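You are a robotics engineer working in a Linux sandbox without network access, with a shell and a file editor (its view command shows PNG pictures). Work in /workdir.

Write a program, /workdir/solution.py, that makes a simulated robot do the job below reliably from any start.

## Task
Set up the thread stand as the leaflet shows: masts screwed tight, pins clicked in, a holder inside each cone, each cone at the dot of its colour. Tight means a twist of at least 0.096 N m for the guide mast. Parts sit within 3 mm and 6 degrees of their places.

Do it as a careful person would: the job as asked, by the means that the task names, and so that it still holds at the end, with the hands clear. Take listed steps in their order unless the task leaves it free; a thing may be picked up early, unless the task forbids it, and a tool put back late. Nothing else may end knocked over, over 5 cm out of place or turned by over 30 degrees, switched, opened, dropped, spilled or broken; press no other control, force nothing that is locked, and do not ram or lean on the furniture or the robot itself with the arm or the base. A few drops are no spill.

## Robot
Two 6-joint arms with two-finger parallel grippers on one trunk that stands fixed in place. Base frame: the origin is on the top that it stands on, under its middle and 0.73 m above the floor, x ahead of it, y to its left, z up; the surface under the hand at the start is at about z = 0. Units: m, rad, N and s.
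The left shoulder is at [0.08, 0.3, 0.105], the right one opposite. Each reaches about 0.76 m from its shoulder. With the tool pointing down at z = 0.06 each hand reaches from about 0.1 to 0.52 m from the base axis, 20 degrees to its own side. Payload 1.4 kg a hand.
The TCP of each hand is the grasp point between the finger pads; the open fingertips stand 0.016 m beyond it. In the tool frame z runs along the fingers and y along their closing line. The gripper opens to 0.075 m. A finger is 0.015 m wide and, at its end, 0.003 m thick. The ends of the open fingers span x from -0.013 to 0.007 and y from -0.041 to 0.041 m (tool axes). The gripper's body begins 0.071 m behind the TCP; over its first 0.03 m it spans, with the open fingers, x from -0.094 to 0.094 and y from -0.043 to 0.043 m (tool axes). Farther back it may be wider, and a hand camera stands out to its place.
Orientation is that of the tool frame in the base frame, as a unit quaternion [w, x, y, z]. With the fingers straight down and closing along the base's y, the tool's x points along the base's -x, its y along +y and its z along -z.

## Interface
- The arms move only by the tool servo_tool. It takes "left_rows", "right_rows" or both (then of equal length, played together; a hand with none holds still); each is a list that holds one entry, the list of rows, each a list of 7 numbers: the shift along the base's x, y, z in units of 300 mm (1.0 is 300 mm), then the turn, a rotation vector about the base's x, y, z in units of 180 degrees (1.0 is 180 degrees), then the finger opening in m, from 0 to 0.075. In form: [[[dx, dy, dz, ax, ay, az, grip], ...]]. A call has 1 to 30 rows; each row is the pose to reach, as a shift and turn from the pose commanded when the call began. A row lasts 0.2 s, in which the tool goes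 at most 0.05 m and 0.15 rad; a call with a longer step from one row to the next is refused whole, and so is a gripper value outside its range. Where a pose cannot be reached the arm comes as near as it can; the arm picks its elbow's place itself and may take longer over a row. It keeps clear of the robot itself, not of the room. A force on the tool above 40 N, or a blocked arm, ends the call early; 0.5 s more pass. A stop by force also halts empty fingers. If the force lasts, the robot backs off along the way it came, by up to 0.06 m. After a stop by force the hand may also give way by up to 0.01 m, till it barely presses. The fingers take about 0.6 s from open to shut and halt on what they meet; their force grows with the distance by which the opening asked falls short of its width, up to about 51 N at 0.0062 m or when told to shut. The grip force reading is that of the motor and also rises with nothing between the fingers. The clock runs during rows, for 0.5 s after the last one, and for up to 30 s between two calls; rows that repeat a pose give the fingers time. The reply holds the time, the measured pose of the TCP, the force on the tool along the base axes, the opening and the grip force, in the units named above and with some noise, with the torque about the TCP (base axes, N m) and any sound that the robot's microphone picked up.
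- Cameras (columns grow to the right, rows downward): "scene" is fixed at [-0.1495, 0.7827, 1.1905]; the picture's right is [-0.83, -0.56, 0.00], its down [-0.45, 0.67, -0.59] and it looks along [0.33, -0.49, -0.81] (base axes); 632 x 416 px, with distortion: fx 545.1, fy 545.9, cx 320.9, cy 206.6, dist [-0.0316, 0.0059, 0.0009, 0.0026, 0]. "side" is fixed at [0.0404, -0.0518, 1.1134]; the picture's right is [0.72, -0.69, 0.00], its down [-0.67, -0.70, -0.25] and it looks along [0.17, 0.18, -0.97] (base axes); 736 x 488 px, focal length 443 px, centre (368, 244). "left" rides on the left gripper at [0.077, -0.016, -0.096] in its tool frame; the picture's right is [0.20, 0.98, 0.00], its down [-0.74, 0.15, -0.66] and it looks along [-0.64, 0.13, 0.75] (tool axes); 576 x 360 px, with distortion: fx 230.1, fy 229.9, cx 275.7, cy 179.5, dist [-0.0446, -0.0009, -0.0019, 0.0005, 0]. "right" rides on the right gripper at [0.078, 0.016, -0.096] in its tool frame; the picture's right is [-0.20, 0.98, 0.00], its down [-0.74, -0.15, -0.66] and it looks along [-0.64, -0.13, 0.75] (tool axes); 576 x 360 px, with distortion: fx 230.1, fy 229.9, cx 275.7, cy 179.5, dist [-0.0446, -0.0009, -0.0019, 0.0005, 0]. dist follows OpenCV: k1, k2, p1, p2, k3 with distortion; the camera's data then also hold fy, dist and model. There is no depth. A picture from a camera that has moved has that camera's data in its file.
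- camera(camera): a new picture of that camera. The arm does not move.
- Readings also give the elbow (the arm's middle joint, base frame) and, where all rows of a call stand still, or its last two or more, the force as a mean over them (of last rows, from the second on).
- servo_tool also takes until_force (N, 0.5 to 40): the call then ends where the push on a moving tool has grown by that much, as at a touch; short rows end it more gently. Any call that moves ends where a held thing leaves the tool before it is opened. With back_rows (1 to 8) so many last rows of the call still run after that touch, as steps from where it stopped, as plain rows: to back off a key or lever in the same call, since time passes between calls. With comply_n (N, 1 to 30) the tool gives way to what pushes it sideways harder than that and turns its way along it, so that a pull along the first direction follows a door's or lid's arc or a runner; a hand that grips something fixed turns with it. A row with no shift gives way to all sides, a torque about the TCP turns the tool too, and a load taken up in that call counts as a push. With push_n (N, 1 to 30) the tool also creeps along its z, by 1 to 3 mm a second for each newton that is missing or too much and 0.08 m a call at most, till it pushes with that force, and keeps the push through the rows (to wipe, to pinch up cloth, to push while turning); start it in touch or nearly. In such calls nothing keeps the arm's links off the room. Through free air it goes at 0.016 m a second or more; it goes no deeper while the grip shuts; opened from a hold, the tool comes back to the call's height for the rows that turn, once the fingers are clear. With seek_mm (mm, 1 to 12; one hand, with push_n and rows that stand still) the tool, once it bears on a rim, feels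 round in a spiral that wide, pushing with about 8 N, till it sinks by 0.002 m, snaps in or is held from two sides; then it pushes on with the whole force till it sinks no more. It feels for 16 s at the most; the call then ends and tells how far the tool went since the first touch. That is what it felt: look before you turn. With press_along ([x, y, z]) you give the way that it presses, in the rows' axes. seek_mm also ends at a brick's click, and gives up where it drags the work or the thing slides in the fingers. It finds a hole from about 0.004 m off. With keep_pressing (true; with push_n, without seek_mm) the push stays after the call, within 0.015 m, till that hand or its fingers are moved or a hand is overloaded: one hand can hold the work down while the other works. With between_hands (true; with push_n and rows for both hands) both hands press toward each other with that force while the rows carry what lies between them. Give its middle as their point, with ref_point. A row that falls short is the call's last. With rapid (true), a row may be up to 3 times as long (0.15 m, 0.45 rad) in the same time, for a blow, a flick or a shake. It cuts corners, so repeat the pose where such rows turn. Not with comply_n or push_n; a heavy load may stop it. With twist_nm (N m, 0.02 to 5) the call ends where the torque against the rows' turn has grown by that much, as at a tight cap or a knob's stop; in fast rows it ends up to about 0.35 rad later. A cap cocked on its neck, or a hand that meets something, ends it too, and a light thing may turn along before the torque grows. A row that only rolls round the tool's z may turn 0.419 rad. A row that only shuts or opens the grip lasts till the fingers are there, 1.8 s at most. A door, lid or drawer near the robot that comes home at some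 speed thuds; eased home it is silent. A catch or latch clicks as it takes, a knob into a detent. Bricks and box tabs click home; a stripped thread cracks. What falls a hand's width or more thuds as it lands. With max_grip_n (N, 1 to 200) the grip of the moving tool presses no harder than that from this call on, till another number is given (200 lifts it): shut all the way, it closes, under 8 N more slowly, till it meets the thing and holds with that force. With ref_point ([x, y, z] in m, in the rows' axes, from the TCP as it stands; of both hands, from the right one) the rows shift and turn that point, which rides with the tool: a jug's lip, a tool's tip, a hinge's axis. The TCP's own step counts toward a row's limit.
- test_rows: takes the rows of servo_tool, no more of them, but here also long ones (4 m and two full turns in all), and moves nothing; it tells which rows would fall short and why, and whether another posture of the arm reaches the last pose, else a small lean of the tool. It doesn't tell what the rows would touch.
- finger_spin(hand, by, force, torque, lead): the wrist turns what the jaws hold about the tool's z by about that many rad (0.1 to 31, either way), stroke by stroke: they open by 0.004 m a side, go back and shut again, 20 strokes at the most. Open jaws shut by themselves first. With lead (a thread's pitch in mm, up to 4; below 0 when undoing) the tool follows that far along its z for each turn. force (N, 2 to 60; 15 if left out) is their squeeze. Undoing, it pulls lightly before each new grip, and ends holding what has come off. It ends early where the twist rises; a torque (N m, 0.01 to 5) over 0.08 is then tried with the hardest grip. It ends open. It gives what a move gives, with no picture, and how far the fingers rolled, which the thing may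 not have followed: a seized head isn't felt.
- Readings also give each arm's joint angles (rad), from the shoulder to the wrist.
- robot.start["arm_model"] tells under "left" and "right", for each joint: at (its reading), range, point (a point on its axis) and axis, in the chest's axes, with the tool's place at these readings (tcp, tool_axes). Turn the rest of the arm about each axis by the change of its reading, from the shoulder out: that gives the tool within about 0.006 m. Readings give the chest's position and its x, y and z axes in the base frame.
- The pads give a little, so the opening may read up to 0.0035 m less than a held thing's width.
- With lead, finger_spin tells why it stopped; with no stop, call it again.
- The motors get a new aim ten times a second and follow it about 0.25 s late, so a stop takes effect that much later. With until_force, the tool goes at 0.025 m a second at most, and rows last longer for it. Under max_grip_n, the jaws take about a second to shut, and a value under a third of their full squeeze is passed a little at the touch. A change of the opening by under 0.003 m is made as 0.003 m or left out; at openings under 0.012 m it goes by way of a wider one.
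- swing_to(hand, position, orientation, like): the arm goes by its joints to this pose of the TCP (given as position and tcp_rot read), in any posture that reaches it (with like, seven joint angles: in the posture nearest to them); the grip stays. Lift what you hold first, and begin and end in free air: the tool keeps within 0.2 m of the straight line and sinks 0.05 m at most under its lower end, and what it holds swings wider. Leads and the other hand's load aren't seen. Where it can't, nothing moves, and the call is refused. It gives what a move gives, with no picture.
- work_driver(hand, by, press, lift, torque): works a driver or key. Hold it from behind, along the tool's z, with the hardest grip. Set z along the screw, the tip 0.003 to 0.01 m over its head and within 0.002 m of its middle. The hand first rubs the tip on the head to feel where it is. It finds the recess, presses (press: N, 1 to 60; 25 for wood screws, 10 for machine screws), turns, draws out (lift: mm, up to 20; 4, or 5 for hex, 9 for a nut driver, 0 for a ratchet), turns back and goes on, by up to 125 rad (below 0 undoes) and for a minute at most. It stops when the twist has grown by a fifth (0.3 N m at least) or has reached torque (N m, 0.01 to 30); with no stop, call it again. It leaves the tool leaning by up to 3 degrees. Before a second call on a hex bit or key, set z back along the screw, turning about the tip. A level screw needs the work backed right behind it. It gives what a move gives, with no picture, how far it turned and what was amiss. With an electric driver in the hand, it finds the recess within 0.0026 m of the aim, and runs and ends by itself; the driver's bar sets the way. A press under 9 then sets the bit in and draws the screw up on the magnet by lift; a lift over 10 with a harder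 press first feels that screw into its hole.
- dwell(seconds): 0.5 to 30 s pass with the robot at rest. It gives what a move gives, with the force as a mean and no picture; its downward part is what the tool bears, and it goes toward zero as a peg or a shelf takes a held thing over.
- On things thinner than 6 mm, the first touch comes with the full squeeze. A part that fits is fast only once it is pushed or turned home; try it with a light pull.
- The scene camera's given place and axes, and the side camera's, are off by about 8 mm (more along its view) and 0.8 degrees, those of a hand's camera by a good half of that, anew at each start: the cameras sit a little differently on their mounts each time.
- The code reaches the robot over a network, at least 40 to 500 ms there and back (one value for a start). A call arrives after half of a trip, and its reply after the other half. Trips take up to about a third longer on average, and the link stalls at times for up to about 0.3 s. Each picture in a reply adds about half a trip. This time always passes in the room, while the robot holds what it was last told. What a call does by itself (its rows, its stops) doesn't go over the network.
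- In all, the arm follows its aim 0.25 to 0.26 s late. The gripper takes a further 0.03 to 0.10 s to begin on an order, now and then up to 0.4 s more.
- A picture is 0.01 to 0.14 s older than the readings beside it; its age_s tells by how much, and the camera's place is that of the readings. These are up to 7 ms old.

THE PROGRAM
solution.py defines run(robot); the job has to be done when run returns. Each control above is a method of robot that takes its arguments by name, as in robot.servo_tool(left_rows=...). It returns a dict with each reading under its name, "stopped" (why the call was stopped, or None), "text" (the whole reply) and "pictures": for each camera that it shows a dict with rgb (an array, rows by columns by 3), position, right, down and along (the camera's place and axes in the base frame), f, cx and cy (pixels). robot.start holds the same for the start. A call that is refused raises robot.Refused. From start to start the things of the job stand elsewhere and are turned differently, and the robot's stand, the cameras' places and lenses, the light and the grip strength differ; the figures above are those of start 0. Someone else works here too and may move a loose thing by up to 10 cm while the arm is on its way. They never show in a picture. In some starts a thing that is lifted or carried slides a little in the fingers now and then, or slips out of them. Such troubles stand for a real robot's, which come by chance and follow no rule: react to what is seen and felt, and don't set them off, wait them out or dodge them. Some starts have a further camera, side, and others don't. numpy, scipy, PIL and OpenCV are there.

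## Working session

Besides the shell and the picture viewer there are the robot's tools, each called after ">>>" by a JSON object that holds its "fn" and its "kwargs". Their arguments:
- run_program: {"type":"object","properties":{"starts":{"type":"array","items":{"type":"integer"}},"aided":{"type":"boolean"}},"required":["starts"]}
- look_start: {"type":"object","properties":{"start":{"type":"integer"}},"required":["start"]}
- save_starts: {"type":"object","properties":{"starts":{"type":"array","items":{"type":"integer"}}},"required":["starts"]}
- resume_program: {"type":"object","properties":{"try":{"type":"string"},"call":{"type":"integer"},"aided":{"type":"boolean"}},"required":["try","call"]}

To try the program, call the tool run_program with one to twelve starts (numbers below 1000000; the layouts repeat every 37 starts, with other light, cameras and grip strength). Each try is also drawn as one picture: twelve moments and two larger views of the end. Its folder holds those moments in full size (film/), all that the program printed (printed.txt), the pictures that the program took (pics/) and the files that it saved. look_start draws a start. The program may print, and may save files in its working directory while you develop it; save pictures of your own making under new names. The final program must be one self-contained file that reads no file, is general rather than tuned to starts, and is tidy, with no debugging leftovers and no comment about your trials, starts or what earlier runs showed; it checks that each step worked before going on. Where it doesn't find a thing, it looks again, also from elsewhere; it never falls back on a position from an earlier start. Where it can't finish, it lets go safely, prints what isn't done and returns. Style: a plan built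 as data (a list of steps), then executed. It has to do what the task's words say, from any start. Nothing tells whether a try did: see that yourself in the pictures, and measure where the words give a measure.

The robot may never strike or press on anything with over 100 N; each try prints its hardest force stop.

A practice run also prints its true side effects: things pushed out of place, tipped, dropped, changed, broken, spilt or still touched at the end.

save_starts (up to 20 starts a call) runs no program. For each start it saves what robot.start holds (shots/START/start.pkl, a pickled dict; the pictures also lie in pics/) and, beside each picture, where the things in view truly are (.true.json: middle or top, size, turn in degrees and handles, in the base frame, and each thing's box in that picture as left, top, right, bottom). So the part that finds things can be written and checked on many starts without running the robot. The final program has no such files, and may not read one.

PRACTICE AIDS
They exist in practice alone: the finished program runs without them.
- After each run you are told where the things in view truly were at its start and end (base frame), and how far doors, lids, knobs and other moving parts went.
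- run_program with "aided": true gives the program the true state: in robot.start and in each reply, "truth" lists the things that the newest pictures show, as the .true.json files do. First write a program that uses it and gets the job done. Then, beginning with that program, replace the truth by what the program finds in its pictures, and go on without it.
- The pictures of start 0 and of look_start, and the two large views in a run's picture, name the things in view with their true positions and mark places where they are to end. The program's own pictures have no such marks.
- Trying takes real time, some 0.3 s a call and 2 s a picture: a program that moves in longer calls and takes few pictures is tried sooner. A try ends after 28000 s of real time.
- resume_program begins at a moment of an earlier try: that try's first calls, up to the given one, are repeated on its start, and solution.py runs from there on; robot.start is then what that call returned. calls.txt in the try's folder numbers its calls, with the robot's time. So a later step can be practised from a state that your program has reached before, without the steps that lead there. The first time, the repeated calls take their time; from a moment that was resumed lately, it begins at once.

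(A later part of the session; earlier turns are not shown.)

```bash
cd /workdir && cat src/g_arm.py src/h_grasp.py src/i_look.py
```

```text
# ---------------------------------------------------------------- moving an arm

FRICTION_LAG = np.array([5, 14, 13, 10, 9, 11]) * 1e-3
STIFFNESS = np.array([80, 80, 80, 10, 10, 5])
ROW_SHIFT, ROW_TURN = 0.045, 0.14


def blend(start, end, parts):
    """Poses at these parts of the straight way from start to end."""
    return nudge(start, twist(start, end) * np.asarray(parts)[:, None])


class Arm:
    """One arm, moved in terms of where its hand truly is."""

    def __init__(self, robot, hand, eyes):
        self.robot, self.hand, self.eyes, self.locator = robot, hand, eyes, eyes.locator
        self.stance = Stance(posture(hand, read_pose(robot.start, hand)), np.zeros(6))
        self.aim, self.aim_known = self.stance.q, False
        self.lag = FRICTION_LAG.copy()
        self.grip, self.bias, self.load_at = OPEN, np.zeros(6), 0 * Z
        self.rest, self.held, self.in_hand = self.stance.q, None, None
        self.way_out = None
        self.read(robot.start)

    @property
    def joints(self):
        return self.locator.true_joints(self.hand, self.stance)

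    @property
    def tool(self):
        return self.tool_at(self.joints)

    def tool_at(self, joints):
        return self.locator.stand @ forward(self.hand, joints)

    def solve(self, tools):
        return posture(self.hand, inverse(self.locator.stand) @ tools)

    def counted(self, joints):
        """What the motors count in these postures."""
        return joints - self.locator.joint_error(self.hand, Stance(joints, np.zeros(6), self.stance.load))

    def room(self, joints):
        """How far postures are from the limits, both truly and as the motors count."""
        return np.minimum(joint_room(joints), joint_room(self.counted(joints)))

    def take(self, part, in_hand):
        """Note what the hand holds, and its pose in the tool's frame."""
        self.held, self.in_hand = part, in_hand
        self.stance.load, self.load_at = (part.shape.mass, carry(in_hand, part.shape.middle)) if part else (0.0, 0 * Z)

    def has_hold(self):
        return self.stance.opening > self.held.shape.frusta[:, 2].min() * 0.8

    def check_hold(self):
        if self.held:
            self.held.pose = self.tool @ self.in_hand
            if not self.has_hold():
                raise Trouble(f"the {self.held.shape.name} has slipped out of the fingers")

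    def read(self, reply):
        self.reply = reply
        q = posture(self.hand, read_pose(reply, self.hand))
        pull = (self.aim - self.bias if self.aim_known else 2 * q - self.stance.q) - q
        self.stance.heading = np.where(abs(pull) > 0.003, np.sign(pull), self.stance.heading)
        self.stance.q, self.stance.opening = q, reply[self.hand + "_grip_width"]
        if not self.aim_known:
            self.aim = q + self.bias + self.lag * self.stance.heading
        return reply

    def send(self, aims, grip=None, **options):
        """Command these joint angles as rows, as many calls as it takes."""
        self.grip = self.grip if grip is None else float(np.clip(grip, 0, OPEN))
        poses = [forward(self.hand, self.aim)]
        for pose in forward(self.hand, aims):
            step = twist(poses[-1], pose)
            count = int(max(length(step[:3]) / ROW_SHIFT, length(step[3:]) / ROW_TURN)) + 1
            poses.extend(blend(poses[-1], pose, np.arange(1, count + 1) / count))
        for first in range(0, len(poses) - 1, 30):
            part = np.array(poses[first + 1:first + 31])
            rows = np.c_[twist(poses[first], part) / ([0.3] * 3 + [np.pi] * 3), np.full(len(part), self.grip)]
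            try:
                reply = self.robot.servo_tool(**{self.hand + "_rows": [rows.tolist()]}, **options)
            except self.robot.Refused as refusal:
                raise Trouble(f"the {self.hand} arm refused a move: {refusal}") from None
            self.aim = posture(self.hand, part[-1])
            short = bool(reply["stopped"]) or "out of reach" in reply["text"]
            if short or {"push_n", "comply_n"} & set(options):
                self.aim_known = False
            self.read(reply)
            if short:
                break
        return self.reply

    def hold(self, rows, grip=None, **options):
        return self.send(np.tile(self.aim, (rows, 1)), grip, **options)

    def anchor(self):
        """Command the present pose outright, so that it is known what later rows start from."""
        if self.aim_known:
            return
        pose = forward(self.hand, self.aim)
        *xyz, w = Rotation.from_matrix(pose[:3, :3]).as_quat().tolist()
        try:
            reply = self.robot.swing_to(hand=self.hand, position=pose[:3, 3].tolist(), orientation=[w, *xyz],
                                        like=list(self.reply[self.hand + "_joint angles"]))
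        except self.robot.Refused:
            return
        self.aim_known = not reply["stopped"]
        self.read(reply)

    def strain(self, joints, force, point):
        """How far the soft joints have to be led for a point of the hand to exert a force."""
        frames = self.locator.stand @ links(self.hand, joints)
        levers = joint_twists(frames, carry(frames[..., 6, :, :], point))[..., :3, :]
        return (np.asarray(force, float)[..., None] * levers).sum(-2) / STIFFNESS

    def follow(self, path, rest=0, grip=None, force=0 * Z, point=0 * Z, **options):
        """Go through true postures, a row each, while point pushes with force.

        Each joint is led by the lag that friction gives it and by what the load bends it.
        """
        here, heading = self.joints, self.stance.heading
        lead, aims = np.clip(self.aim - self.bias - self.stance.q, -1.5 * self.lag, 1.5 * self.lag), []
        for joints in path:
            going = abs(joints - here) > 0.0015
            way = np.where(going, np.sign(joints - here), heading)
            lead = np.where(going, way * self.lag, lead)
            here, heading = np.where(going, joints, here), way
            stance = Stance(joints - self.locator.joint_error(self.hand, self.stance), heading, self.stance.load)
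            aims.append(joints - self.locator.joint_error(self.hand, stance) + lead)
        bias = self.strain(path, Z * 9.81 * self.stance.load, self.load_at) + self.strain(path, force, point)
        aims = np.clip(aims + bias, LOWEST, HIGHEST)
        start, self.bias = self.stance.q, bias[-1]
        reply = self.send(np.r_[aims, np.tile(aims[-1], (rest, 1))], grip, **options)
        if self.aim_known and not options and not np.any(force):
            behind = (self.aim - self.bias - self.stance.q) * heading
            telling = (abs(self.stance.q - start) > 0.02) & (behind > 0) & (behind < 3 * FRICTION_LAG)
            self.lag += 0.15 * telling * (behind - self.lag)
        return reply

    def glide(self, goal, pace=0.012, **options):
        """Take the hand straight to a pose, by pace metres a row."""
        step = twist(self.tool, goal)
        count = int(max(length(step[:3]) / pace, length(step[3:]) / 0.08)) + 1
        path = self.solve(blend(self.tool, goal, np.arange(1, count + 1) / count))
        if joint_room(path).min() < -0.1:
            raise Trouble(f"the {self.hand} hand cannot reach that far")
        return self.follow(path, **options)

    def miss(self, goal, point):
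        """By how much a point of the hand is off its goal; a tilt counts as 3 cm a radian."""
        shift = (carry(self.tool, point) - carry(goal, point)) * [1, 1, 0.4]
        return np.hypot(length(shift), 0.03 * length(twist(self.tool, goal)[3:]))

    def settle(self, goal, tolerance, point=np.zeros(3), tries=6):
        """Nudge the joints until a point of the hand is within tolerance of its place at goal."""
        for _ in range(tries):
            if self.miss(goal, point) < tolerance:
                break
            frames = self.locator.stand @ links(self.hand, self.joints)
            levers = joint_twists(frames, carry(frames[6], point)) * np.c_[[1, 1, 0.4, 0.03, 0.03, 0.03]]
            wanted = levers @ (self.solve(goal) - self.joints)
            options = []
            for chosen in itertools.product((0, 1), repeat=6):
                step = np.linalg.lstsq(np.r_[levers * chosen, 0.01 * np.eye(6)], np.r_[wanted, np.zeros(6)], rcond=None)[0]
                jerk = length(levers.T) * chosen * np.where(step * self.stance.heading > 0, 0.002, 0.003)
                if any(chosen):
                    options.append((length(levers @ step - wanted) ** 2 + jerk @ jerk, step.tolist()))
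            step = np.array(min(options)[1])
            behind = (self.aim - self.bias - self.stance.q) * np.sign(step)
            lead = np.where(behind > 0.6 * self.lag, behind, self.lag) * np.sign(step)
            self.send([np.where(abs(step) > 1e-4, self.stance.q + self.bias + step + lead, self.aim)])
        return self.miss(goal, point)


# ---------------------------------------------------------------- choosing grasps

PAD = np.array([-2.5, 0, 4]) * MM
LIFT = 0.014


class Handling:
    """How a kind of part is held.

    Its grips are the tool's poses in the part's frame: the pads' middle at a level and an offset
    along x, drawn back by shallow, and the tool leant from the part's axis about its closing line.
    The part may be spun about its axis in any of them. capture: from how far off it finds its seat.
    """

    def __init__(self, levels, leans, opening, squeeze, capture, retreat, shallows=(0,), offsets=(0,), spins=24):
        level, lean, shallow, offset = (lattice(levels, leans, shallows, offsets) * [MM, np.pi / 180, MM, MM]).T
        self.grips = grip_pose(level, lean, offset) @ frame(-np.outer(shallow, Z))
        self.costs = 60 * shallow + 3 * abs(offset) + 8 * abs(level - level[0]) + (lean < -0.1) * (1.2 if capture < 1.5 else 0.1)
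        self.spins = turn(2, np.arange(spins) * 2 * np.pi / spins)
        self.opening, self.squeeze, self.capture, self.retreat = opening * MM, squeeze, capture * MM, np.array(retreat) * MM


def grip_pose(level, lean, offset=0.0):
    return frame(np.multiply.outer(level, Z) + np.multiply.outer(offset, X)) @ turn(1, np.pi - lean) @ frame(-PAD)


def leans(*upright):
    """Leans for a standing part, and those for a lying one."""
    return [*upright, *(way * lean for lean in (66, 78, 92, 106, 120, 134) for way in (1, -1))]


HANDLING = {
    MAST: Handling([90, 72], leans(0, 10, 18, 26, 34, 42, 50, 58), 38, 200, 1.15, [-28, 0, -12], (0, 7)),
    PIN: Handling([50], leans(0, 8, 16, 24, 32, 40, 47, 54, 60), 30, 200, 1.1, [0, 0, -38], (0, 10)),
    HOLDER: Handling([17, 20], leans(0, 10, 20, 30, 38, 45, 58, -10, -20, -30, -55), 44, 25, 2.0, [0, 0, -32], (0, 4, 7)),
    CONE: Handling([60, 48], leans(0, 10, 18, 26, 34, 42, 50, 58, -15, -30, -42, -54), 60, 30, 4.0, [0, 0, -48], (0, 8)),
    BAR: Handling([4], range(-40, 41, 8), 40, 200, 1.5, [0, 0, -28], (5,), (0, 34, -34, 66, -66), 2),
}


def fits_round(hand, shape, grips, opening):
    """Whether the open hand is clear of the part itself in each grip."""
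    spheres = hand_spheres(hand, opening)
    gaps = Obstacles(shape.rods(), [box(frame(Z), -X, X)]).distance(carry(grips, spheres[:, :3])) - spheres[:, 3]
    return gaps.min(1) > 2 * MM


@dataclass
class Leg:
    """One arm takes a part with this grip and lets it go at a place."""
    arm: Arm
    grip: np.ndarray
    place: Place


class Planner:
    """Finds the grasps, and the places to hand over or turn a part, that bring it to its seat."""

    def __init__(self, world, finder):
        self.world, self.finder, self.locator, self.chance = world, finder, world.locator, finder.chance

    def room(self, arm, part):
        return Room(arm, self.world.obstacles(arm.hand, (part,), parked=True), HANDLING[part.shape].opening)

    def costs(self, room, shape, place, grips, tries=99, care=1.0):
        """What it costs to take or leave a part at a place, by grip and spin; infinite if it can't be done.

        tries: how many spins of each grip are looked into. care scales the margins.
        """
        arm, handling = room.arm, HANDLING[shape]
        tools = place.now(self.locator) @ handling.spins @ grips[:, None]
        postures = arm.solve(np.stack([tools, tools @ frame(handling.retreat), moved(tools, Z * (place.mouth + LIFT))], 2))
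        lowest = carry(tools, [[0.086, 0, -0.11], [-0.08, 0, -0.07]])[..., 2].min(2)
        reach = np.where(lowest > 0.018, joint_room(postures).min(2), -1)
        reach[reach > 0] = arm.room(postures[reach > 0]).min(1)
        tilt = np.arccos(np.clip(-tools[..., 2, 2], -1, 1))
        costs = np.where(reach > 0.045 * care, 0.015 / np.maximum(reach, 0.01) + 0.4 * tilt ** 2, np.inf)
        costs[costs.argsort(1).argsort(1) >= tries] = np.inf
        open_ones = np.isfinite(costs)
        gaps = room.clearance(postures[open_ones].reshape(-1, 6)).reshape(-1, 3).min(1)
        costs[open_ones] += np.where(gaps > 3 * MM * care, 0.002 / np.maximum(gaps - 2 * MM, MM), np.inf)
        return costs

    def free_spots(self, part, count, size):
        """Some spots with size of free room on the mat or the table, most of them within reach of both arms."""
        locator = self.locator
        cells = carry(locator.mat, lattice(np.arange(-0.3, 0.16, 0.015), span(0.48, 0.015), [-MAT_TOP]))
        away = np.array([length((cells - arm_root(hand))[:, :2]) for hand in HANDS])
        ground = cells[:, None] + np.r_[[0 * Z], circle(6) / 2, circle(14)] * (size + 0.012)
        floors = locator.floor(ground)
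        gaps = self.world.obstacles(None, (part,), parked=True).distance(ground + Z * (floors[..., None] + 8 * MM))
        free = (np.ptp(floors, axis=1) == 0) & (floors[:, 0] < PLATE_TOP) & (gaps.min(1) > 9 * MM)
        odds = free * (away.min(0) > 0.17) * (away.min(0) < 0.42) * (1e-9 + (1 + 12 * part.upright * (away.max(0) < 0.47)))
        if not part.upright:
            odds *= np.exp(-length(cells - part.middle) / 0.25)
        return cells[self.chance.choice(len(cells), min(count, np.count_nonzero(odds)), False, (odds + 1e-30) / (odds + 1e-30).sum())]

    def stopovers(self, part, goal):
        """Yield more and more places where the part may wait on its way, each with the pose in which it comes to rest."""
        shape, rested = part.shape, self.finder.rested
        if shape in (MAST, PIN):
            taken = [other.seat for other in self.world.parts]
            yield [(seat, seat) for seat in SEATS[shape] if seat is not goal and seat not in taken]
        elif shape is not BAR:
            standing = [Place(pose) for pose in rested(shape, self.free_spots(part, 24, shape.radius(0)), np.eye(4))]
            yield [(place, place) for place in standing]
            if not part.upright:
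                tipped = turn(2, np.arange(6) * np.pi / 3) @ turn(1, 0.5 * np.arctan2(shape.radius(0), shape.height / 2))
                yield [(Place(pose), place) for place in standing[:8] for pose in rested(shape, place.pose[:3, 3], tipped)]
        if not part.upright:
            attitudes = np.concatenate(shape.attitudes()[1:])[::2]
            poses = rested(shape, self.free_spots(part, 6, shape.height / 2)[:, None], attitudes).reshape(-1, 4, 4)
            yield [(place, place) for place in map(Place, poses)]

    def first_leg(self, part, goal):
        """The first leg of the cheapest way to the goal."""
        shape, handling, arms = part.shape, HANDLING[part.shape], list(self.world.arms.values())
        rooms = [self.room(arm, part) for arm in arms]
        usable = fits_round(arms[0].hand, shape, handling.grips, handling.opening)
        grips, extra = handling.grips[usable], handling.costs[usable]

        @functools.cache
        def table(place, tries=2):
            return np.array([self.costs(room, shape, place, grips, tries) for room in rooms])

        first = table(Place(part.pose, part.mouth), 99)
        places, leaving, taking = [goal], [table(goal, 99).min(2)], [np.inf + extra + np.zeros((2, 1))]
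        for more in itertools.chain([[]], self.stopovers(part, goal)):
            places += [place for place, _ in more]
            leaving += [table(place).min(2) + 0.5 * place.on_plate for place, _ in more]
            taking += [table(settled).min(2) for _, settled in more]
            legs = (np.array(taking) + np.array(leaving)[:, None] + extra).min((2, 3)) + 1
            onward = dijkstra(np.where(np.isinf(legs), 0, legs), indices=0)
            totals = first.min(2) + extra + np.array(leaving) + 1 + onward[:, None, None]
            if totals.min() < 2.8 + 1.8 * (len(places) > 1) + 1.2 * (not part.upright):
                break
        if np.isinf(totals.min()):
            raise Trouble(f"no grasp brings the {shape.name} to its seat")
        place, arm, grip = np.unravel_index(totals.argmin(), totals.shape)
        return Leg(arms[arm], handling.spins[first[arm, grip].argmin()] @ grips[grip], places[place])

    def screwing(self, mast):
        """The arm and its tool poses, in the mast's frame, for the longest stroke that tightens the mast."""
        angles, offers = np.arange(0, -4 * np.pi, -np.pi / 18), []
        retreat = frame(HANDLING[MAST].retreat)
        for arm in self.world.arms.values():
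            room = self.room(arm, mast)
            for level, lean in lattice([0.091, 0.1], np.radians([0, 6, 12, 20, 28])):
                grips = turn(2, angles) @ grip_pose(level, lean)
                postures = arm.solve(mast.seat.now(self.locator) @ np.stack([grips[:36], grips[:36] @ retreat]))
                good = arm.room(np.nan_to_num(postures)) > 0.05
                good[good] = room.clearance(postures[good]) > 6 * MM
                good, entry = np.tile(good, 2)
                smooth = np.tile(abs(postures[0] - np.roll(postures[0], 1, 0)).max(1) < 0.4, 2)
                for first in np.flatnonzero(good[:36]):
                    count = 1 + np.argmin(np.r_[(good & smooth)[first + 1:first + 19], False])
                    doors = np.flatnonzero(entry[first:first + count])
                    if count > 4 and len(doors):
                        offers.append((count * (1 - 1.2 * lean), arm, grips[first:first + count], doors[0]))
        if not offers:
            raise Trouble("no hand can turn the mast")
        return max(offers, key=lambda offer: offer[0])[1:]


# ---------------------------------------------------------------- getting about and looking

FOLDED = np.array([0, -0.55, 1.95, 1.2, 0, 0])
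TALLEST, TALLEST_LOOSE = 0.18, 0.11
KEPT_VIEWS = 30


class Scout:
    """Takes the arms from place to place, and their cameras to where they see what is wanted."""

    def __init__(self, robot):
        self.robot = robot
        self.eyes = Eyes(robot.start)
        self.locator = self.eyes.locator
        self.arms = {hand: Arm(robot, hand, self.eyes) for hand in HANDS}
        self.world = World(self.locator, self.arms)
        self.chance = np.random.default_rng(0)
        self.views = []
        self.lid = TALLEST

    def room(self, arm):
        held = arm.held
        return Room(arm, self.world.obstacles(arm.hand, (held,)), arm.stance.opening, held and held.shape, arm.in_hand, self.lid)

    def withdraw(self, arm):
        """Take the hand out from among the parts, along the way that was noted for that."""
        arm.anchor()
        way, arm.way_out = arm.way_out, None
        if way is not None:
            arm.glide(arm.tool @ way, 0.01)
            arm.check_hold()

    def travel(self, arm, joints, alone=True):
        """Take an arm to a posture; alone: the other arm gets out of the way first."""
        for other in self.arms.values():
            if alone and other is not arm:
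                self.park(other)
        self.withdraw(arm)
        reply = arm.follow(eased(self.room(arm).route(arm.joints, joints)))
        arm.check_hold()
        if reply["stopped"] or abs(arm.joints - joints).max() > 0.12:
            raise Trouble(f"the {arm.hand} arm did not get through")

    def park(self, arm):
        if abs(arm.joints - arm.rest).max() > 0.15:
            self.travel(arm, arm.rest, alone=False)

    def choose_rest(self, arm):
        """Fold the arm and turn it outward as far as there is room."""
        postures = FOLDED + np.outer(np.linspace(1.4, 0, 8) * HANDS[arm.hand], np.eye(6)[0])
        gaps = Room(arm, self.world.obstacles(arm.hand), OPEN).clearance(postures)
        arm.rest = postures[np.argmax(np.minimum(gaps, 0.03))]

    def look(self, arm):
        view = View(self.robot.camera(camera=arm.hand)["pictures"][arm.hand])
        held = [carry(arm.in_hand, hull) for hull in arm.held.shape.hulls()] if arm.held else []
        spheres = rod_beads(self.world.rods(arm.hand, (arm.held,)))
        if self.eyes.take_in(view, arm.hand, arm.stance, spheres, held):
            self.views = self.views[-KEPT_VIEWS:] + [view]
        for part in self.world.parts:
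            if part.seat:
                part.pose = self.locator.plate @ part.local
        return view

    def sight(self, arm, cameras, targets, distance):
        """How well each camera sees each target, a target being points that all have to show."""
        lens = self.eyes.lens(arm.hand, arm.stance.opening)
        points = targets.reshape(-1, 3)
        local = carry(inverse(cameras), points)
        away = length(local)
        steep = (cameras[:, None, 2, 3] - points[:, 2]) / away
        quality = lens.sees(local) * np.clip(2.5 - 1.5 * away / distance, 0, 1) * np.clip(4 * steep - 1.2, 0, 1)
        return quality.reshape(len(cameras), *targets.shape[:2]).min(2)

    def vantage(self, arm, targets, weights, distance, earlier):
        """The posture that shows most of the targets, away from earlier views, and its worth."""
        count, chance, mount = 8000, self.chance, self.locator.mount(arm.hand)
        middles = targets.mean(1)[chance.choice(len(targets), count, p=weights / weights.sum())]
        away = middles - arm_root(arm.hand)
        yaw, lean, roll = chance.uniform([-1.6, -0.5, -2], [1.6, 1.1, 2], (count, 3)).T
        tools = turn(2, np.arctan2(away[:, 1], away[:, 0]) + yaw) @ turn(1, -lean) @ turn(2, roll) @ turn(1, np.pi)
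        rays = unit(chance.uniform([-0.7, -0.55, 1], [0.7, 0.05, 1], (count, 3))) * chance.uniform(0.7, 1.15, (count, 1))
        tools = moved(tools, middles - carry(tools, carry(mount, rays * distance)[:, None])[:, 0])
        postures = arm.solve(tools)
        usable = np.flatnonzero(arm.room(postures) > 0.06)[:900]
        postures, cameras = postures[usable], tools[usable] @ mount
        worth = self.sight(arm, cameras, targets, distance) @ weights
        for view in earlier:
            worth *= 1 - 0.9 * np.exp(-(length(cameras[:, :3, 3] - view.eye) / (0.45 * distance)) ** 2)
        worth /= 1 + 0.6 * length((postures - arm.joints) * JOINT_SWEEP)
        room = Room(arm, self.world.obstacles(arm.hand, parked=True), arm.stance.opening, lid=self.lid)
        order = np.argsort(-worth)
        for first in range(0, len(order), 48):
            batch = order[first:first + 48]
            for best in batch[(room.gaps(postures[batch]) > [0.02, 0]).all(1)][:1]:
                return postures[best], worth[best]
        return None, 0

    def tour(self, arms, targets, weights, distance, most, fading=0.3, earlier=()):
        """Yield views of the targets; what has been seen counts less for the next one."""
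        weights, views = np.array(weights, float), list(earlier)
        for _ in range(most):
            offers = {arm: self.vantage(arm, targets, weights, distance, views) for arm in arms}
            arm = max(offers, key=lambda arm: offers[arm][1])
            if not offers[arm][1]:
                return
            try:
                self.travel(arm, offers[arm][0])
            except Trouble:
                continue
            views.append(self.look(arm))
            weights *= 1 - (1 - fading) * self.sight(arm, views[-1].pose[None], targets, distance)[0]
            yield views[-1]

    def get_bearings(self):
        """Find the plate and the mat with both hands, and learn how the arms err."""
        for arm in self.arms.values():
            arm.anchor()
            arm.glide(leaning_tool(arm.hand, arm.tool[:3, 3] + [-0.06, 0, 0.08], 0.35), 0.02)
            arm.rest = FOLDED
        for arm in self.arms.values():
            places = lattice(np.arange(0.16, 0.37, 0.04), span(0.3, 0.04), [PLATE_TOP])
            rows = places[:, None] + DOTS[::2, 1:2] * Y * 1.15
            if self.eyes.whites:
                rows = carry(self.locator.plate, DOTS)[:, None]
            for _ in self.tour([arm], rows, np.ones(len(rows)), 0.45, 16):
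                if arm.hand in self.eyes.whites:
                    break
            else:
                raise Trouble(f"the {arm.hand} hand's camera does not find the base plate")
            spots = carry(self.locator.plate, lattice(span(0.06, 0.06), span(0.18, 0.045), [0]))[:, None]
            list(self.tour([arm], spots, np.ones(len(spots)), 0.32, 4, fading=0.6))
        if self.locator.mat is None:
            raise Trouble("the mat is not found")
```

```bash
cd /workdir && cat src/j_stock.py src/k_skills.py src/l_job.py tmp/dev.py
```

```text
# ---------------------------------------------------------------- keeping track of the parts

SURE = 0.55
TABLE_LOW, TABLE_HIGH = np.array([-0.42, -0.64]), np.array([0.37, 0.57])


class Stock(Scout):
    """Finds the parts, and finds them again when they have been moved or have slipped."""

    def __init__(self, robot):
        super().__init__(robot)
        self.finder = Finder(self.locator, self.chance)
        self.lost_at, self.given_up = None, []

    def parts(self, shape, colour=None):
        return [part for part in self.world.parts if part.shape is shape and colour in (None, part.colour)]

    def lacking(self):
        kit = [(BAR, None, 1), (RACK, WOOD, 1), *((CONE, colour, 1) for colour in self.eyes.dot_colours),
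               (HOLDER, None, 5), (MAST, None, 2), (PIN, None, 5)]
        counts = [count - len(self.parts(*kind)) - self.given_up.count(kind) for *kind, count in kit]
        return [(shape, colour, count) for (shape, colour, _), count in zip(kit, counts) if count > 0]

    def table_cells(self, pitch):
        axes = (np.arange(low, high, pitch) for low, high in zip(TABLE_LOW, TABLE_HIGH))
        return carry(self.locator.mat, lattice(*axes, [-MAT_TOP]))

    def explore(self, count):
        """Look at those places on the table that the pictures so far show least."""
        locator, cells = self.locator, self.table_cells(0.04) + 0.02 * Z
        cells = cells[self.world.obstacles(None, self.world.parts, parked=True).distance(cells + 0.02 * Z) > 0]
        if self.lost_at is None:
            weights = np.exp(-length(np.maximum(abs(carry(inverse(locator.mat), cells)[:, :2]) - MAT_HALF, 0)) / 0.2)
            weights *= ~within(locator.plate, PLATE_HALF, cells)
        else:
            weights = np.exp(-length((cells - self.lost_at)[:, :2]) / 0.08)
        for view in self.views:
            weights *= 1 - 0.8 * view.sees(cells) * np.clip((0.5 - length(cells - view.eye)) / 0.15, 0, 1)
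        list(self.tour(self.arms.values(), cells[:, None], weights + 1e-9, 0.32, count))

    def survey(self):
        self.get_bearings()
        self.explore(4)
        self.locator.centre_mat(self.views)
        self.explore(4)
        self.locator.centre_mat(self.views)
        self.world.mat_known = True
        self.take_stock()
        self.lid = TALLEST_LOOSE
        for arm in self.arms.values():
            self.choose_rest(arm)

    def search(self, views, shape, colour, around=None, reach=0.0, instead=None):
        """Parts of a kind in these views that are not known yet, all over the table or around a place."""
        pitch = {CONE: 8, BAR: 5, RACK: 6}.get(shape, 4) * MM / (2 if 0 < reach < 0.05 else 1)
        if around is None:
            cells = self.table_cells(pitch)
            if shape not in (CONE, HOLDER):
                cells = cells[within(self.locator.mat, MAT_HALF, cells) & ~within(self.locator.plate, PLATE_HALF, cells)]
        else:
            cells = around * [1, 1, 0] + lattice(span(reach, pitch), span(reach, pitch), [0])
        room = self.world.obstacles(None, (instead,), parked=True)
        cells = cells[room.distance(cells + Z * (self.locator.floor(cells)[:, None] + 6 * MM)) > 5 * MM]
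        return self.finder.search(views, shape, colour, cells, [part for part in self.world.parts if part is not instead])

    def add(self, part):
        self.world.parts.append(part)
        for view in self.views:
            view.hide_behind(rod_beads(part.rods()))
        if part.shape is MAST and part.upright:
            part.mouth = 16 * MM
            self.world.fittings.append([*part.foot, *(part.foot + Z * part.mouth), 5 * MM, 5 * MM])
        if part.shape is BAR:
            self.world.fittings += [[*carry(part.pose, [x, -0.014, -0.008]), *carry(part.pose, [x, 0.014, -0.008]), 0.009, 0.009]
                                    for x in (-0.1, 0.1)]
        if part.shape is RACK:
            for hole in carry(part.pose, RACK_HOLES):
                self.add(Part(PIN, frame(hole), mouth=RACK.height, sureness=SURE))

    def lose(self, part):
        """Strike a part from the list; the pictures so far may show it where it no longer is."""
        self.world.parts.remove(part)
        if part.sureness >= SURE or self.lid == TALLEST_LOOSE:
            self.views, self.lost_at = self.views[-1:], part.middle

    def take_stock(self, rounds=7):
        """Look until every part is known for sure, or has to be given up."""
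        for _ in range(rounds):
            for shape, colour, _ in self.lacking():
                count = sum(count for *kind, count in self.lacking() if kind == [shape, colour])
                if count and (shape is not PIN or self.lost_at is not None):
                    for part in self.search(self.views, shape, colour, self.lost_at if shape in (PIN, MAST) else None, 0.16)[:count]:
                        self.add(part)
            for part in [part for part in self.world.parts if part.sureness < SURE]:
                self.inspect(part, self.arms.values())
            if not self.lacking():
                return
            self.explore(3)
        self.given_up += [[shape, colour] for shape, colour, count in self.lacking() for _ in range(count)]

    def inspect(self, part, arms):
        """Find a part anew from near by. Gives the views; none, if it isn't there and has been struck off."""
        points = rod_beads(part.rods())[:, :3]
        targets = (points[[0, len(points) // 2, -1], None] + circle(4) * part.shape.radius(0)).reshape(1, -1, 3)
        views, least = [], 1 + (part.shape is not CONE and part.shape is not HOLDER or not part.upright)
        for view in self.tour(arms, targets, [1], 0.22 + 0.3 * length(points[0] - points[-1]), least + 2):
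            views.append(view)
            if len(views) >= least and self.refind(part, views):
                part.sureness = 1
                return views
        self.lose(part)
        return []

    def refind(self, part, views):
        if part.seat or part.shape in (BAR, RACK) or part.shape is PIN and part.mouth:
            trial = copy.copy(part)
            found = [trial] if share(self.finder.fit(views, trial, 3 * MM)) > 0.36 else []
        else:
            found = self.search(views, part.shape, part.colour, part.middle, 0.024, part)
            found = [other for other in found if other.sureness > 0.42]
        if found:
            part.pose, part.local = found[0].pose, found[0].local
        return bool(found)

    def look(self, arm):
        """Take a picture, and put in doubt what it should show but doesn't."""
        view = super().look(arm)
        for part in self.world.parts:
            loose = part.shape in (CONE, HOLDER, BAR) and not part.seat and part is not arm.held
            if loose and length(part.middle - view.eye) < 0.33:
                good, in_sight, whole = support([view], part.shape, part.colour, part.pose[None], 3)[:, 0]
                if in_sight > max(40, 0.6 * whole) and good < 0.15 * in_sight:
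                    part.sureness = 0
        return view


# ---------------------------------------------------------------- handling the parts

TIGHT = 0.13


class Fitter(Stock):
    """Picks parts up, seats them and fastens them."""

    def __init__(self, robot):
        super().__init__(robot)
        self.planner = Planner(self.world, self.finder)

    def open(self, arm, opening):
        if abs(arm.grip - opening) > MM or abs(arm.stance.opening - opening) > 4 * MM:
            arm.hold(1, opening)

    def close(self, arm, width, squeeze):
        arm.hold(2, 0, max_grip_n=squeeze)
        if not max(3 * MM, width - 6 * MM) < arm.stance.opening < width + 4 * MM:
            raise Trouble("the fingers did not close on the part")

    def watch(self, arm, part, views):
        """Correct the pose of the part that the hand is going for."""
        views.append(self.look(arm))
        self.finder.fit(views, part, 1.5 * MM)
        good, in_sight, _ = support(views[-1:], part.shape, part.colour, part.pose[None], 2)[:, 0]
        if in_sight > 60 and good < 0.2 * in_sight:
            part.sureness = 0
        if min(other.sureness for other in self.world.parts) == 0:
            raise Trouble("something is no longer where it was")

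    def pick(self, arm, part, grip, views):
        handling = HANDLING[part.shape]
        self.open(arm, handling.opening)
        self.travel(arm, arm.solve(part.pose @ grip @ frame(handling.retreat)))
        self.watch(arm, part, views)
        arm.way_out = frame(handling.retreat)
        arm.glide(part.pose @ grip, 0.01)
        self.watch(arm, part, views)
        arm.settle(part.pose @ grip, 1.5 * MM, PAD, 3)
        in_hand = inverse(arm.tool) @ part.pose
        self.close(arm, 2 * part.shape.radius(carry(grip, PAD)[2]), handling.squeeze)
        arm.take(part, centred(part.shape, in_hand))
        arm.way_out = frame(arm.tool[2, :3] * (part.mouth + LIFT))
        part.seat, part.mouth, part.fastened = None, 0, False
        self.withdraw(arm)

    def regard(self, arm):
        """See how the part lies in the fingers: it may have slid."""
        view, part = copy.copy(self.look(arm)), arm.held
        view.depth = view.depth_to_held
        along = arm.in_hand[:3, 0 if part.shape is BAR else 2]
        ways = np.r_[np.c_[[np.cross(Y, along), Y, along], np.zeros((3, 3))], np.c_[np.zeros((2, 3)), [Y, np.cross(Y, along)]]]

        def moves(steps):
            return arm.tool @ nudge(frame(PAD), steps @ ways) @ frame(-PAD) @ arm.in_hand

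        steady, merit = best_pose([view], part, moves, np.array([1.2, 0.4, 0.6, 20, 8]) * MM, self.chance)
        slid, other_merit = best_pose([view], part, moves, np.array([1.2, 0.4, 9, 40, 8]) * MM, self.chance)
        arm.take(part, inverse(arm.tool) @ (slid if other_merit > 1.1 * merit + 10 else steady))

    def holding(self, arm, place, offsets):
        """The tool's poses that hold the part at these offsets from a place."""
        return moved(place.now(self.locator) @ inverse(arm.in_hand), offsets)

    def offset(self, arm, place):
        return (arm.tool @ arm.in_hand - place.now(self.locator))[:3, 3]

    def put(self, arm, place):
        """Bring the part that the hand holds down on a place, or into a seat."""
        part, handling = arm.held, HANDLING[arm.held.shape]
        costs = self.planner.costs(self.planner.room(arm, part), part.shape, place, inverse(arm.in_hand)[None], care=0.4)[0]
        if np.isinf(costs.min()):
            raise Trouble(f"the {part.shape.name} cannot be set down as it is held")
        arm.take(part, arm.in_hand @ inverse(handling.spins[costs.argmin()]))
        self.travel(arm, arm.solve(self.holding(arm, place, Z * (place.mouth + LIFT))))
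        self.regard(arm)
        arm.way_out = frame(arm.tool[2, :3] * (place.mouth + LIFT))
        stray = self.peck(arm, place) if place.mouth else 0 * Z
        for attempt in range(4):
            wiggle = radial(np.array(2.1 * attempt)) * MM * (attempt > 0)
            arm.glide(self.holding(arm, place, stray + wiggle - 2 * MM * Z), 0.007, force=-2 * attempt * Z, point=arm.in_hand[:3, 3])
            arm.check_hold()
            if self.offset(arm, place)[2] < 2.5 * MM or not place.mouth:
                return
        raise Trouble(f"the {part.shape.name} does not go down")

    def peck(self, arm, place):
        """Dab the part's foot where its seat most likely is, until it sinks in.

        Gives how far the hand has to be aimed off to get where it is.
        """
        capture, grid = HANDLING[arm.held.shape].capture, lattice(span(6 * MM, MM / 4), span(6 * MM, MM / 4), [0])
        across = arm.tool[:3, 1]
        odds = (1 + (length(grid) ** 2 + (grid @ across) ** 2) / (1.3 * capture) ** 2) ** -2
        stray, here = 0 * Z, self.offset(arm, place)
        for _ in range(36):
            side = int(np.sqrt(len(grid)))
            aim = grid[cv2.GaussianBlur(odds.reshape(side, side), (0, 0), 3).argmax()]
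            levels = place.mouth + np.array([9, 9, 5, 1, -2, -5]) * MM
            way = np.r_[[here * [1, 1, 0] + stray + Z * max(here[2], levels[0])], aim + stray + np.outer(levels, Z)]
            arm.follow(arm.solve(self.holding(arm, place, way)))
            arm.check_hold()
            here = self.offset(arm, place)
            if here[2] < place.mouth - 2.5 * MM:
                return (stray + here) * [1, 1, 0]
            stray = stray - 0.4 * (here - aim) * [1, 1, 0]
            odds *= 1 - 0.9 / (1 + (length((grid - here)[:, :2]) / capture) ** 6)
        raise Trouble(f"the {arm.held.shape.name} does not find its seat")

    def click(self, arm):
        """Press the pin that stands in its hole until it snaps in."""
        for force in (6, 10, 14, 18, 23, 28):
            pressed = arm.solve(moved(arm.tool, -2 * MM * Z))
            reply = arm.follow(pressed[None], 1, force=-force * Z, point=arm.in_hand[:3, 3])
            if "snap" in reply["text"] or "click" in reply["text"]:
                return
        raise Trouble("the pin does not click")

    def release(self, arm, place, sunk=0.0):
        part, handling = arm.held, HANDLING[arm.held.shape]
        arm.glide(arm.tool)
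        part.pose = moved(place.now(self.locator), -sunk * Z if place.on_plate else self.offset(arm, place) * [1, 1, 0])
        if part.upright and not place.on_plate:
            part.pose = self.finder.rested(part.shape, part.middle, np.eye(4))
        part.mouth = place.mouth + sunk
        if place.on_plate:
            part.seat, part.local = place, inverse(self.locator.plate) @ part.pose
        arm.take(None, None)
        arm.hold(1, handling.opening)
        arm.way_out = frame(handling.retreat)
        self.withdraw(arm)

    def screw(self, mast):
        """Turn the mast that stands on its stud, stroke by stroke, until it resists with more than TIGHT.

        The fingers slip on it before the thread can come to harm.
        """
        arm, grips, door = self.planner.screwing(mast)
        handling = HANDLING[MAST]

        def stroke(grips, **options):
            reply = arm.follow(arm.solve(mast.seat.now(self.locator) @ grips), **options)
            if reply["stopped"]:
                raise Trouble("the hand is stopped at the mast")
            return reply[arm.hand + "_moment"][2]

        self.open(arm, handling.opening)
        self.travel(arm, arm.solve(mast.seat.now(self.locator) @ grips[door] @ frame(handling.retreat)))
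        self.watch(arm, mast, [])
        arm.way_out = frame(handling.retreat)
        arm.glide(mast.seat.now(self.locator) @ grips[door], 0.01)
        stroke(grips[door::-1])
        self.look(arm)
        idle, turned, resisted = stroke(grips), 0, 0
        while resisted < 2 and turned < 9:
            stroke(grips[::-1])
            self.close(arm, 2 * MAST.radius(0.09), 40 if turned < 5.6 else 200)
            torque = stroke(grips, force=-1.5 * Z, point=PAD) - idle
            resisted = resisted + 1 if torque > TIGHT else 0
            turned += (len(grips) - 1) / 36
            arm.glide(arm.tool)
            arm.hold(1, handling.opening)
        stroke(grips[door:][::-1])
        self.withdraw(arm)
        self.locator.loosen_plate(MM, 0.005)
        if resisted < 2:
            raise Trouble("the mast does not get tight")
        mast.local, mast.fastened = moved(mast.seat.pose, -FASTENING_TRAVEL * Z), True


def centred(shape, in_hand):
    """The pose that a part takes between the fingers when they close on it."""
    axis = in_hand[:3, 2]
    facing = in_hand[:3, 1] * np.sign(in_hand[1, 1]) if shape is BAR else unit(Y - axis * axis[1])
    in_hand = nudge(frame(PAD), np.r_[0 * Z, np.cross(facing, Y)]) @ frame(-PAD) @ in_hand
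    return moved(in_hand, -Y * in_hand[1, 3])


# ---------------------------------------------------------------- the job

ATTEMPTS = 6


class Job(Fitter):
    def __init__(self, robot):
        super().__init__(robot)
        self.order = {}

    def seat(self, shape, rank):
        """Seats are filled from the far side toward the supply, so that the near ones can serve for handing over."""
        if shape not in self.order:
            supply = np.mean([part.middle for part in self.parts(shape)] or [0 * Z], 0)
            self.order[shape] = sorted(SEATS[shape], key=lambda seat: -length(seat.now(self.locator)[:3, 3] - supply))
        return self.order[shape][rank]

    def in_place(self, shape, seat):
        return any(part.seat is seat and part.fastened and part.sureness for part in self.parts(shape))

    def borne(self, shape, seat):
        """Whether what a part goes on is in its place."""
        if shape is BAR:
            return all(self.in_place(MAST, stud) for stud in SEATS[MAST])
        under = {HOLDER: PIN, CONE: HOLDER}.get(shape)
        return not under or self.in_place(under, SEATS[under][SEATS[shape].index(seat)])

    def choose(self, shape, seat, attempt):
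        colour = self.eyes.dot_colours[SEATS[CONE].index(seat)] if shape is CONE else None
        parts = [part for part in self.parts(shape, colour) if not part.fastened or part.seat is seat]
        begun = [part for part in parts if part.seat is seat or any(arm.held is part for arm in self.arms.values())]
        if not parts:
            raise Trouble(f"no {shape.name} for this seat is found")
        parts.sort(key=lambda part: (not part.seat, length(part.middle - seat.now(self.locator)[:3, 3])))
        return (begun or parts[attempt // 2 % len(parts):])[0]

    def bring(self, part, seat):
        """Take a part to its seat, by way of other places if need be. Gives the arm that holds it there."""
        for arm in self.arms.values():
            if arm.held is part:
                self.put(arm, seat)
                return arm
        for _ in range(4):
            leg = self.planner.first_leg(part, seat)
            views = self.inspect(part, [leg.arm])
            if not views:
                raise Trouble(f"the {part.shape.name} is no longer where it was")
            leg = self.planner.first_leg(part, seat)
            self.pick(leg.arm, part, leg.grip, views)
            self.put(leg.arm, leg.place)
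            if leg.place is seat:
                return leg.arm
            self.release(leg.arm, leg.place)
        raise Trouble(f"the {part.shape.name} gets no nearer to its seat")

    def install(self, attempt, shape, rank):
        seat = self.seat(shape, rank)
        if self.in_place(shape, seat):
            return
        if not self.borne(shape, seat):
            raise Trouble(f"what the {shape.name} goes on is not in its place")
        part = self.choose(shape, seat, attempt)
        if not (shape is MAST and part.seat is seat):
            arm = self.bring(part, seat)
            if shape is PIN:
                self.click(arm)
            self.release(arm, seat, FASTENING_TRAVEL * (shape is PIN))
            self.confirm(arm, part)
        if shape is MAST:
            self.screw(part)
        part.fastened = True

    def confirm(self, arm, part):
        """See that a part stands in its seat now that the hand has let go."""
        if not self.refind(part, [self.look(arm)]) and not self.inspect(part, [arm]):
            raise Trouble(f"the {part.shape.name} is not in its seat")

    def recover(self):
        """Get the hands out of tight places, and bring what is known up to date."""
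        for arm in self.arms.values():
            if arm.held and not arm.has_hold():
                part = arm.held
                arm.take(None, None)
                self.lose(part)
            if not arm.held and arm.stance.opening < 0.028:
                arm.hold(1, 0.04)
            self.withdraw(arm)
        if not any(arm.held for arm in self.arms.values()):
            self.take_stock()

    def find_things(self, attempt):
        self.survey()

    def clear_hands(self, attempt):
        for arm in self.arms.values():
            self.park(arm)

    def carry_out(self, step):
        for attempt in range(ATTEMPTS):
            try:
                if self.world.mat_known:
                    self.recover()
                step.action(self, attempt, *step.details)
                return True
            except Trouble as trouble:
                print(f"{step.words}: {trouble}")
        return False


@dataclass
class Step:
    words: str
    action: object
    details: tuple = ()


PLAN = [Step("find the base plate and the parts", Job.find_things),
        *(Step(f"{words} ({rank + 1} of {len(SEATS[shape])})", Job.install, (shape, rank))
          for shape, words in ((MAST, "screw a mast tight"), (PIN, "click a pin in"), (HOLDER, "put a holder on its pin"),
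                               (CONE, "put a cone at its dot"), (BAR, "put the guide bar on the masts"))
          for rank in range(len(SEATS[shape]))),
        Step("take the hands clear", Job.clear_hands)]


def run(robot):
    job = Job(robot)
    undone = [step.words for step in PLAN if not job.carry_out(step)]
    print("Not done: " + "; ".join(undone) if undone else "The thread stand is set up.")
import pickle,time,sys
np.set_printoptions(precision=1,suppress=True,linewidth=200)
rad=np.radians
import builtins
def log(*a):
    with open('log.txt','a') as f: builtins.print(*a,file=f)
NV=[0]
_look=Scout.look
def look(s,arm):
    t=time.process_time(); d=s.locator.doubt(arm.hand,arm.stance); n=len(s.views); v=_look(s,arm); lo=s.locator
    pickle.dump(dict(raw=v.raw.astype(np.uint8),depth=v.depth.astype(np.float16),focal=v.focal,centre=v.centre,dist=v.dist,pose=v.pose,tool=v.pose@inverse(lo.mount(arm.hand)),hand=arm.hand,plate=lo.plate,mat=lo.mat,white=s.eyes.whites.get(arm.hand),opening=arm.stance.opening,t=arm.reply['t'],ok=len(s.views)>n,dots=s.eyes.dot_colours,stance=dict(arm.stance.__dict__),parts=[(p.shape.name,p.pose,p.colour) for p in s.world.parts],held=arm.held and (arm.held.shape.name,arm.in_hand,arm.held.colour)),open(f'v{NV[0]:03d}.pkl','wb'))
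    log(f'  v{NV[0]} {arm.hand[0]} t{arm.reply["t"]:.0f} eye',np.round(v.eye*1000).astype(int),f'doubt {d*1000:.0f}>{lo.doubt(arm.hand,arm.stance)*1000:.1f} plate {v.plate_met}/{v.plate_seen} mat {v.mat_met}/{v.mat_seen}','' if len(s.views)>n else 'UNPOSED'); NV[0]+=1
    return v
Scout.look=look
def words(r): return [l for l in r['text'].split('\n') if l and not l.startswith(('t:','left_','right_','chest')) and 'joints allow' not in l and 'stops so far' not in l]
_read=Arm.read
def read(s,r):
    w=words(r) if r is not s.robot.start else 0
    if w or r['stopped']: log('    !',s.hand[0],r['t'],r['stopped'],w)
    return _read(s,r)
Arm.read=read
```

```bash
cd /workdir && cat tmp/dv.py tmp/dry2.py tmp/par.sh tmp/short.py; ls runs | tail -5; head -5 runs/028_start0/calls.txt; ls runs/028_start0 | head -30
```

```text
import sys,pickle,glob,time; sys.path.insert(0,'/workdir/tmp')
from lib import *
np.set_printoptions(precision=1,suppress=True,linewidth=200)
def load(f):
    d=pickle.load(open(f,'rb')); R=d['pose'][:3,:3]
    v=View(dict(rgb=d['raw'],f=d['focal'][0],fy=d['focal'][1],cx=d['centre'][0],cy=d['centre'][1],dist=d['dist'],position=d['pose'][:3,3],right=R[:,0],down=R[:,1],along=R[:,2]))
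    if d['white'] is not None: v.balance(d['white'])
    for k in d:
        if k not in('raw','focal','centre','dist','pose'): setattr(v,k,d[k])
    if 'depth' in d: v.depth=d['depth'].astype(np.float32)
    else:
        for hull in hand_hulls(v.opening): v.hide_hull(carry(v.tool,hull),4)
    return v
def views(run): return [load(f) for f in sorted(glob.glob(f'/workdir/runs/{run}*/v*.pkl'))]
def crop(v,centre,w,h,sc,pts=(),gamma=.8,cols=((0,255,0),(0,0,255),(255,128,0),(0,255,255))):
    c=v.project(np.array(centre)) if len(centre)==3 else np.array(centre,float); o=c-[w/2,h/2]
    M=np.array([[sc,0,-o[0]*sc],[0,sc,-o[1]*sc]],float); im=cv2.warpAffine(np.ascontiguousarray((255*(v.raw[...,::-1]/255)**gamma).astype(np.uint8)),M,(int(w*sc),int(h*sc)),flags=cv2.INTER_CUBIC)
    for P,col in zip(pts,itertools.cycle(cols)):
        if len(P):
            for u in (v.project(np.array(P))-o)*sc: cv2.circle(im,(int(round(u[0]*8)),int(round(u[1]*8))),8,col,-1,cv2.LINE_AA,3)
    return im
def sheet(ims,cols,out='/workdir/tmp/m.png'):
    h=max(i.shape[0] for i in ims); w=max(i.shape[1] for i in ims); ims=[cv2.copyMakeBorder(i,0,h-i.shape[0]+2,0,w-i.shape[1]+2,0) for i in ims]
    while len(ims)%cols: ims.append(ims[0]*0)
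    cv2.imwrite(out,np.vstack([np.hstack(ims[i:i+cols]) for i in range(0,len(ims),cols)]))
def rings(T,rz,n=24): return carry(T,np.concatenate([circle(n)*r+Z*z for r,z in rz]))
import lay,re
def truth(run,V=None):
    """true things in the run's world frame: name, centre, tilt, yaw"""
    V=V or views(run); s=int(re.search(r'start(\d+)',glob.glob(f'/workdir/runs/{run}*')[0])[1]); L=lay.layout(s%37); v=V[-1]; b=L['bar'][0]; p=L['plate']
    M=level_pose(*b['centre'][:2],np.radians(b['yaw']+90),.009)@frame([-.06,0,0])
    k=carry(inverse(v.mat),v.plate[:3,3])-carry(inverse(M),np.array(p['centre'])); mat=v.mat@frame(np.r_[np.round(k[:2]/.05)*.05,0]); T=mat@inverse(M)
    out=[(n[:-1],carry(T,np.array(t['centre'])),t['tilt']) for n in('holders','cones') for t in L[n]]
    out+=[('mast',carry(mat,np.array([.125,y,.075])),0) for y in(-.07,.07)]+[('pin',carry(mat,np.array([.09,-.225-.045*k,.034])),0) for k in range(5)]+[('bar',carry(mat,np.array([.06,0,.012])),0)]
    return out,mat
# kinematic dry run of the whole job on true layouts: python3 dry2.py start...
import sys; args=sys.argv[1:]; sys.argv=sys.argv[:1]
exec(open('/workdir/tmp/dry.py').read()); globals().update({k:v for k,v in G.items() if k not in('R','run','__name__')})
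def stock(s,rounds=0):
    if s.world.parts: return
    lo=s.locator; M=lo.mat; F=s.finder; s.eyes.dot_colours=np.arange(5)+1j
    s.add(Part(BAR,M@frame([.06,0,.008])@turn(2,np.pi/2),sureness=1)); s.add(Part(RACK,M@frame([.09,-.315,0])@turn(2,np.pi/2),WOOD,sureness=1))
    for y in(-.07,.07): s.add(Part(MAST,M@frame([.125,y,0]),sureness=1))
    perm=s.chance.permutation(5)
    for sh,name in((HOLDER,'holders'),(CONE,'cones')):
        for i,t in enumerate(L[name]):
            A=turn(2,np.pi if 0<t['tilt']<40 else np.random.default_rng(SEED).uniform(0,7))@turn(1,np.radians(t['tilt'])) if t['tilt'] else np.eye(4)
            s.add(Part(sh,F.rested(sh,np.array([t['centre']]),A[None])[0],s.eyes.dot_colours[perm[i]] if sh is CONE else None,sureness=1))
def survey(s):
    take_in(s.eyes,View(s.robot.st['pictures']['left']),'left',s.arms['left'].stance); s.eyes.whites['right']=np.ones(3); s.world.mat_known=True; stock(s); s.lid=TALLEST_LOOSE
    for a in s.arms.values(): a.anchor(); a.glide(leaning_tool(a.hand,a.tool[:3,3]+[-.06,0,.08],.35),.02); a.rest=FOLDED
    for a in s.arms.values(): s.choose_rest(a)
G['STIFFNESS']=G['STIFFNESS']*1e3; Stock.survey=survey; Stock.take_stock=stock; Stock.refind=lambda *a:True; Stock.look=lambda s,a: type('V',(),dict(pose=s.locator.camera(a.hand,a.stance),eye=s.locator.camera(a.hand,a.stance)[:3,3]))
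Fitter.watch=lambda *a:0; Fitter.regard=lambda *a:0; Fitter.click=lambda *a:0
def close(s,arm,w,q): arm.hold(1,w)
Fitter.close=close
_r=R.reply
def reply(s):
    r=_r(s); 
    for h in s.T: r[h+'_moment']=[0,0,1. if s.g[h]<.02 else 0]
    return r
R.reply=reply
_pick=Fitter.pick; OUT=[]
def pick(s,arm,part,grip,v):
    OUT.append(f"{part.shape.name[0].upper() if part.upright else part.shape.name[0]}{arm.hand[0]}{np.degrees(np.arctan2(-grip[2,0],-grip[2,2])):.0f}"); _pick(s,arm,part,grip,v)
Fitter.pick=pick
_rel=Fitter.release
def release(s,arm,place,*a): OUT[-1]+='' if place.on_plate and arm.held.shape is not PIN or a and a[0] else '~'; _rel(s,arm,place,*a)
Fitter.release=release
_sc=Planner.screwing
def screwing(s,m):
    a,g,d=_sc(s,m); OUT.append(f"[{a.hand[0]}{np.degrees(np.arctan2(-g[0,2,0],-g[0,2,2])):.0f}/{len(g)-1}]"); return a,g,d
Planner.screwing=screwing
if os.environ.get('ODD'):
    _i=Job.install
    def install(s,attempt,shape,rank):
        if shape in(MAST,PIN) or shape is not BAR and rank<4:
            seat=s.seat(shape,rank); P=[p for p in s.parts(shape) if not p.fastened]; p=max(P,key=lambda p:p.axis[2]); odd=[q for q in P if q is not p]
            if shape is CONE:
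                c=s.eyes.dot_colours[SEATS[CONE].index(seat)]; o=s.parts(CONE,c)[0]; o.colour,p.colour=p.colour,c
            p.seat=seat; p.local=seat.pose; p.pose=seat.now(s.locator); p.fastened=True; return
        if shape is not BAR: _i(s,attempt,shape,rank)
    for st in PLAN:
        if st.action is _i: st.action=install
for n in args:
    L=lay.layout(int(n)%37); SEED=int(n); t=time.time(); r=R(int(n)%37); OUT.clear(); G['print']=lambda *a: OUT.append('!'+a[0]) if 'set up' not in a[0] else 0
    G['run'](r); print(n,'calls',r.n,'cpu',round(time.time()-t),*OUT,flush=True)
#!/bin/bash
export OMP_NUM_THREADS=1 OPENBLAS_NUM_THREADS=1
A=(); B=(); i=0; for n in "$@"; do if ((i++%2)); then A+=($n); else B+=($n); fi; done
python3 /workdir/tmp/dry2.py ${A[@]} > /tmp/d0.txt 2>&1 & python3 /workdir/tmp/dry2.py ${B[@]} > /tmp/d1.txt 2>&1; wait; cat /tmp/d0.txt /tmp/d1.txt | python3 /workdir/tmp/short.py
import sys,re
for l in sorted(sys.stdin,key=lambda l:int(l.split()[0]) if l.split()[0].isdigit() else 99):
    l=re.sub(r'![^!:]*: ','!',l).replace('the ','').replace(' arm finds no free way','-noway').replace('no grasp brings','nograsp').replace(' to its seat','')
    l=re.sub(r'(![^!]*?)\1+',r'\1x',l); print(l.rstrip()[:300])
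027_start3
027_start8
028_start0
028_start19
028_start8
1 0.9 s swing_to
2 2.7 s servo_tool
3 3.5 s swing_to
4 5.5 s servo_tool
5 7.8 s servo_tool
calls.txt
film
film.png
pics
printed.txt
solution.py
v000.pkl
v001.pkl
v002.pkl
v003.pkl
v004.pkl
v005.pkl
v006.pkl
v007.pkl
v008.pkl
v009.pkl
v010.pkl
v011.pkl
v012.pkl
v013.pkl
v014.pkl
v015.pkl
v016.pkl
v017.pkl
v018.pkl
v019.pkl
v020.pkl
v021.pkl
v022.pkl
v023.pkl
```

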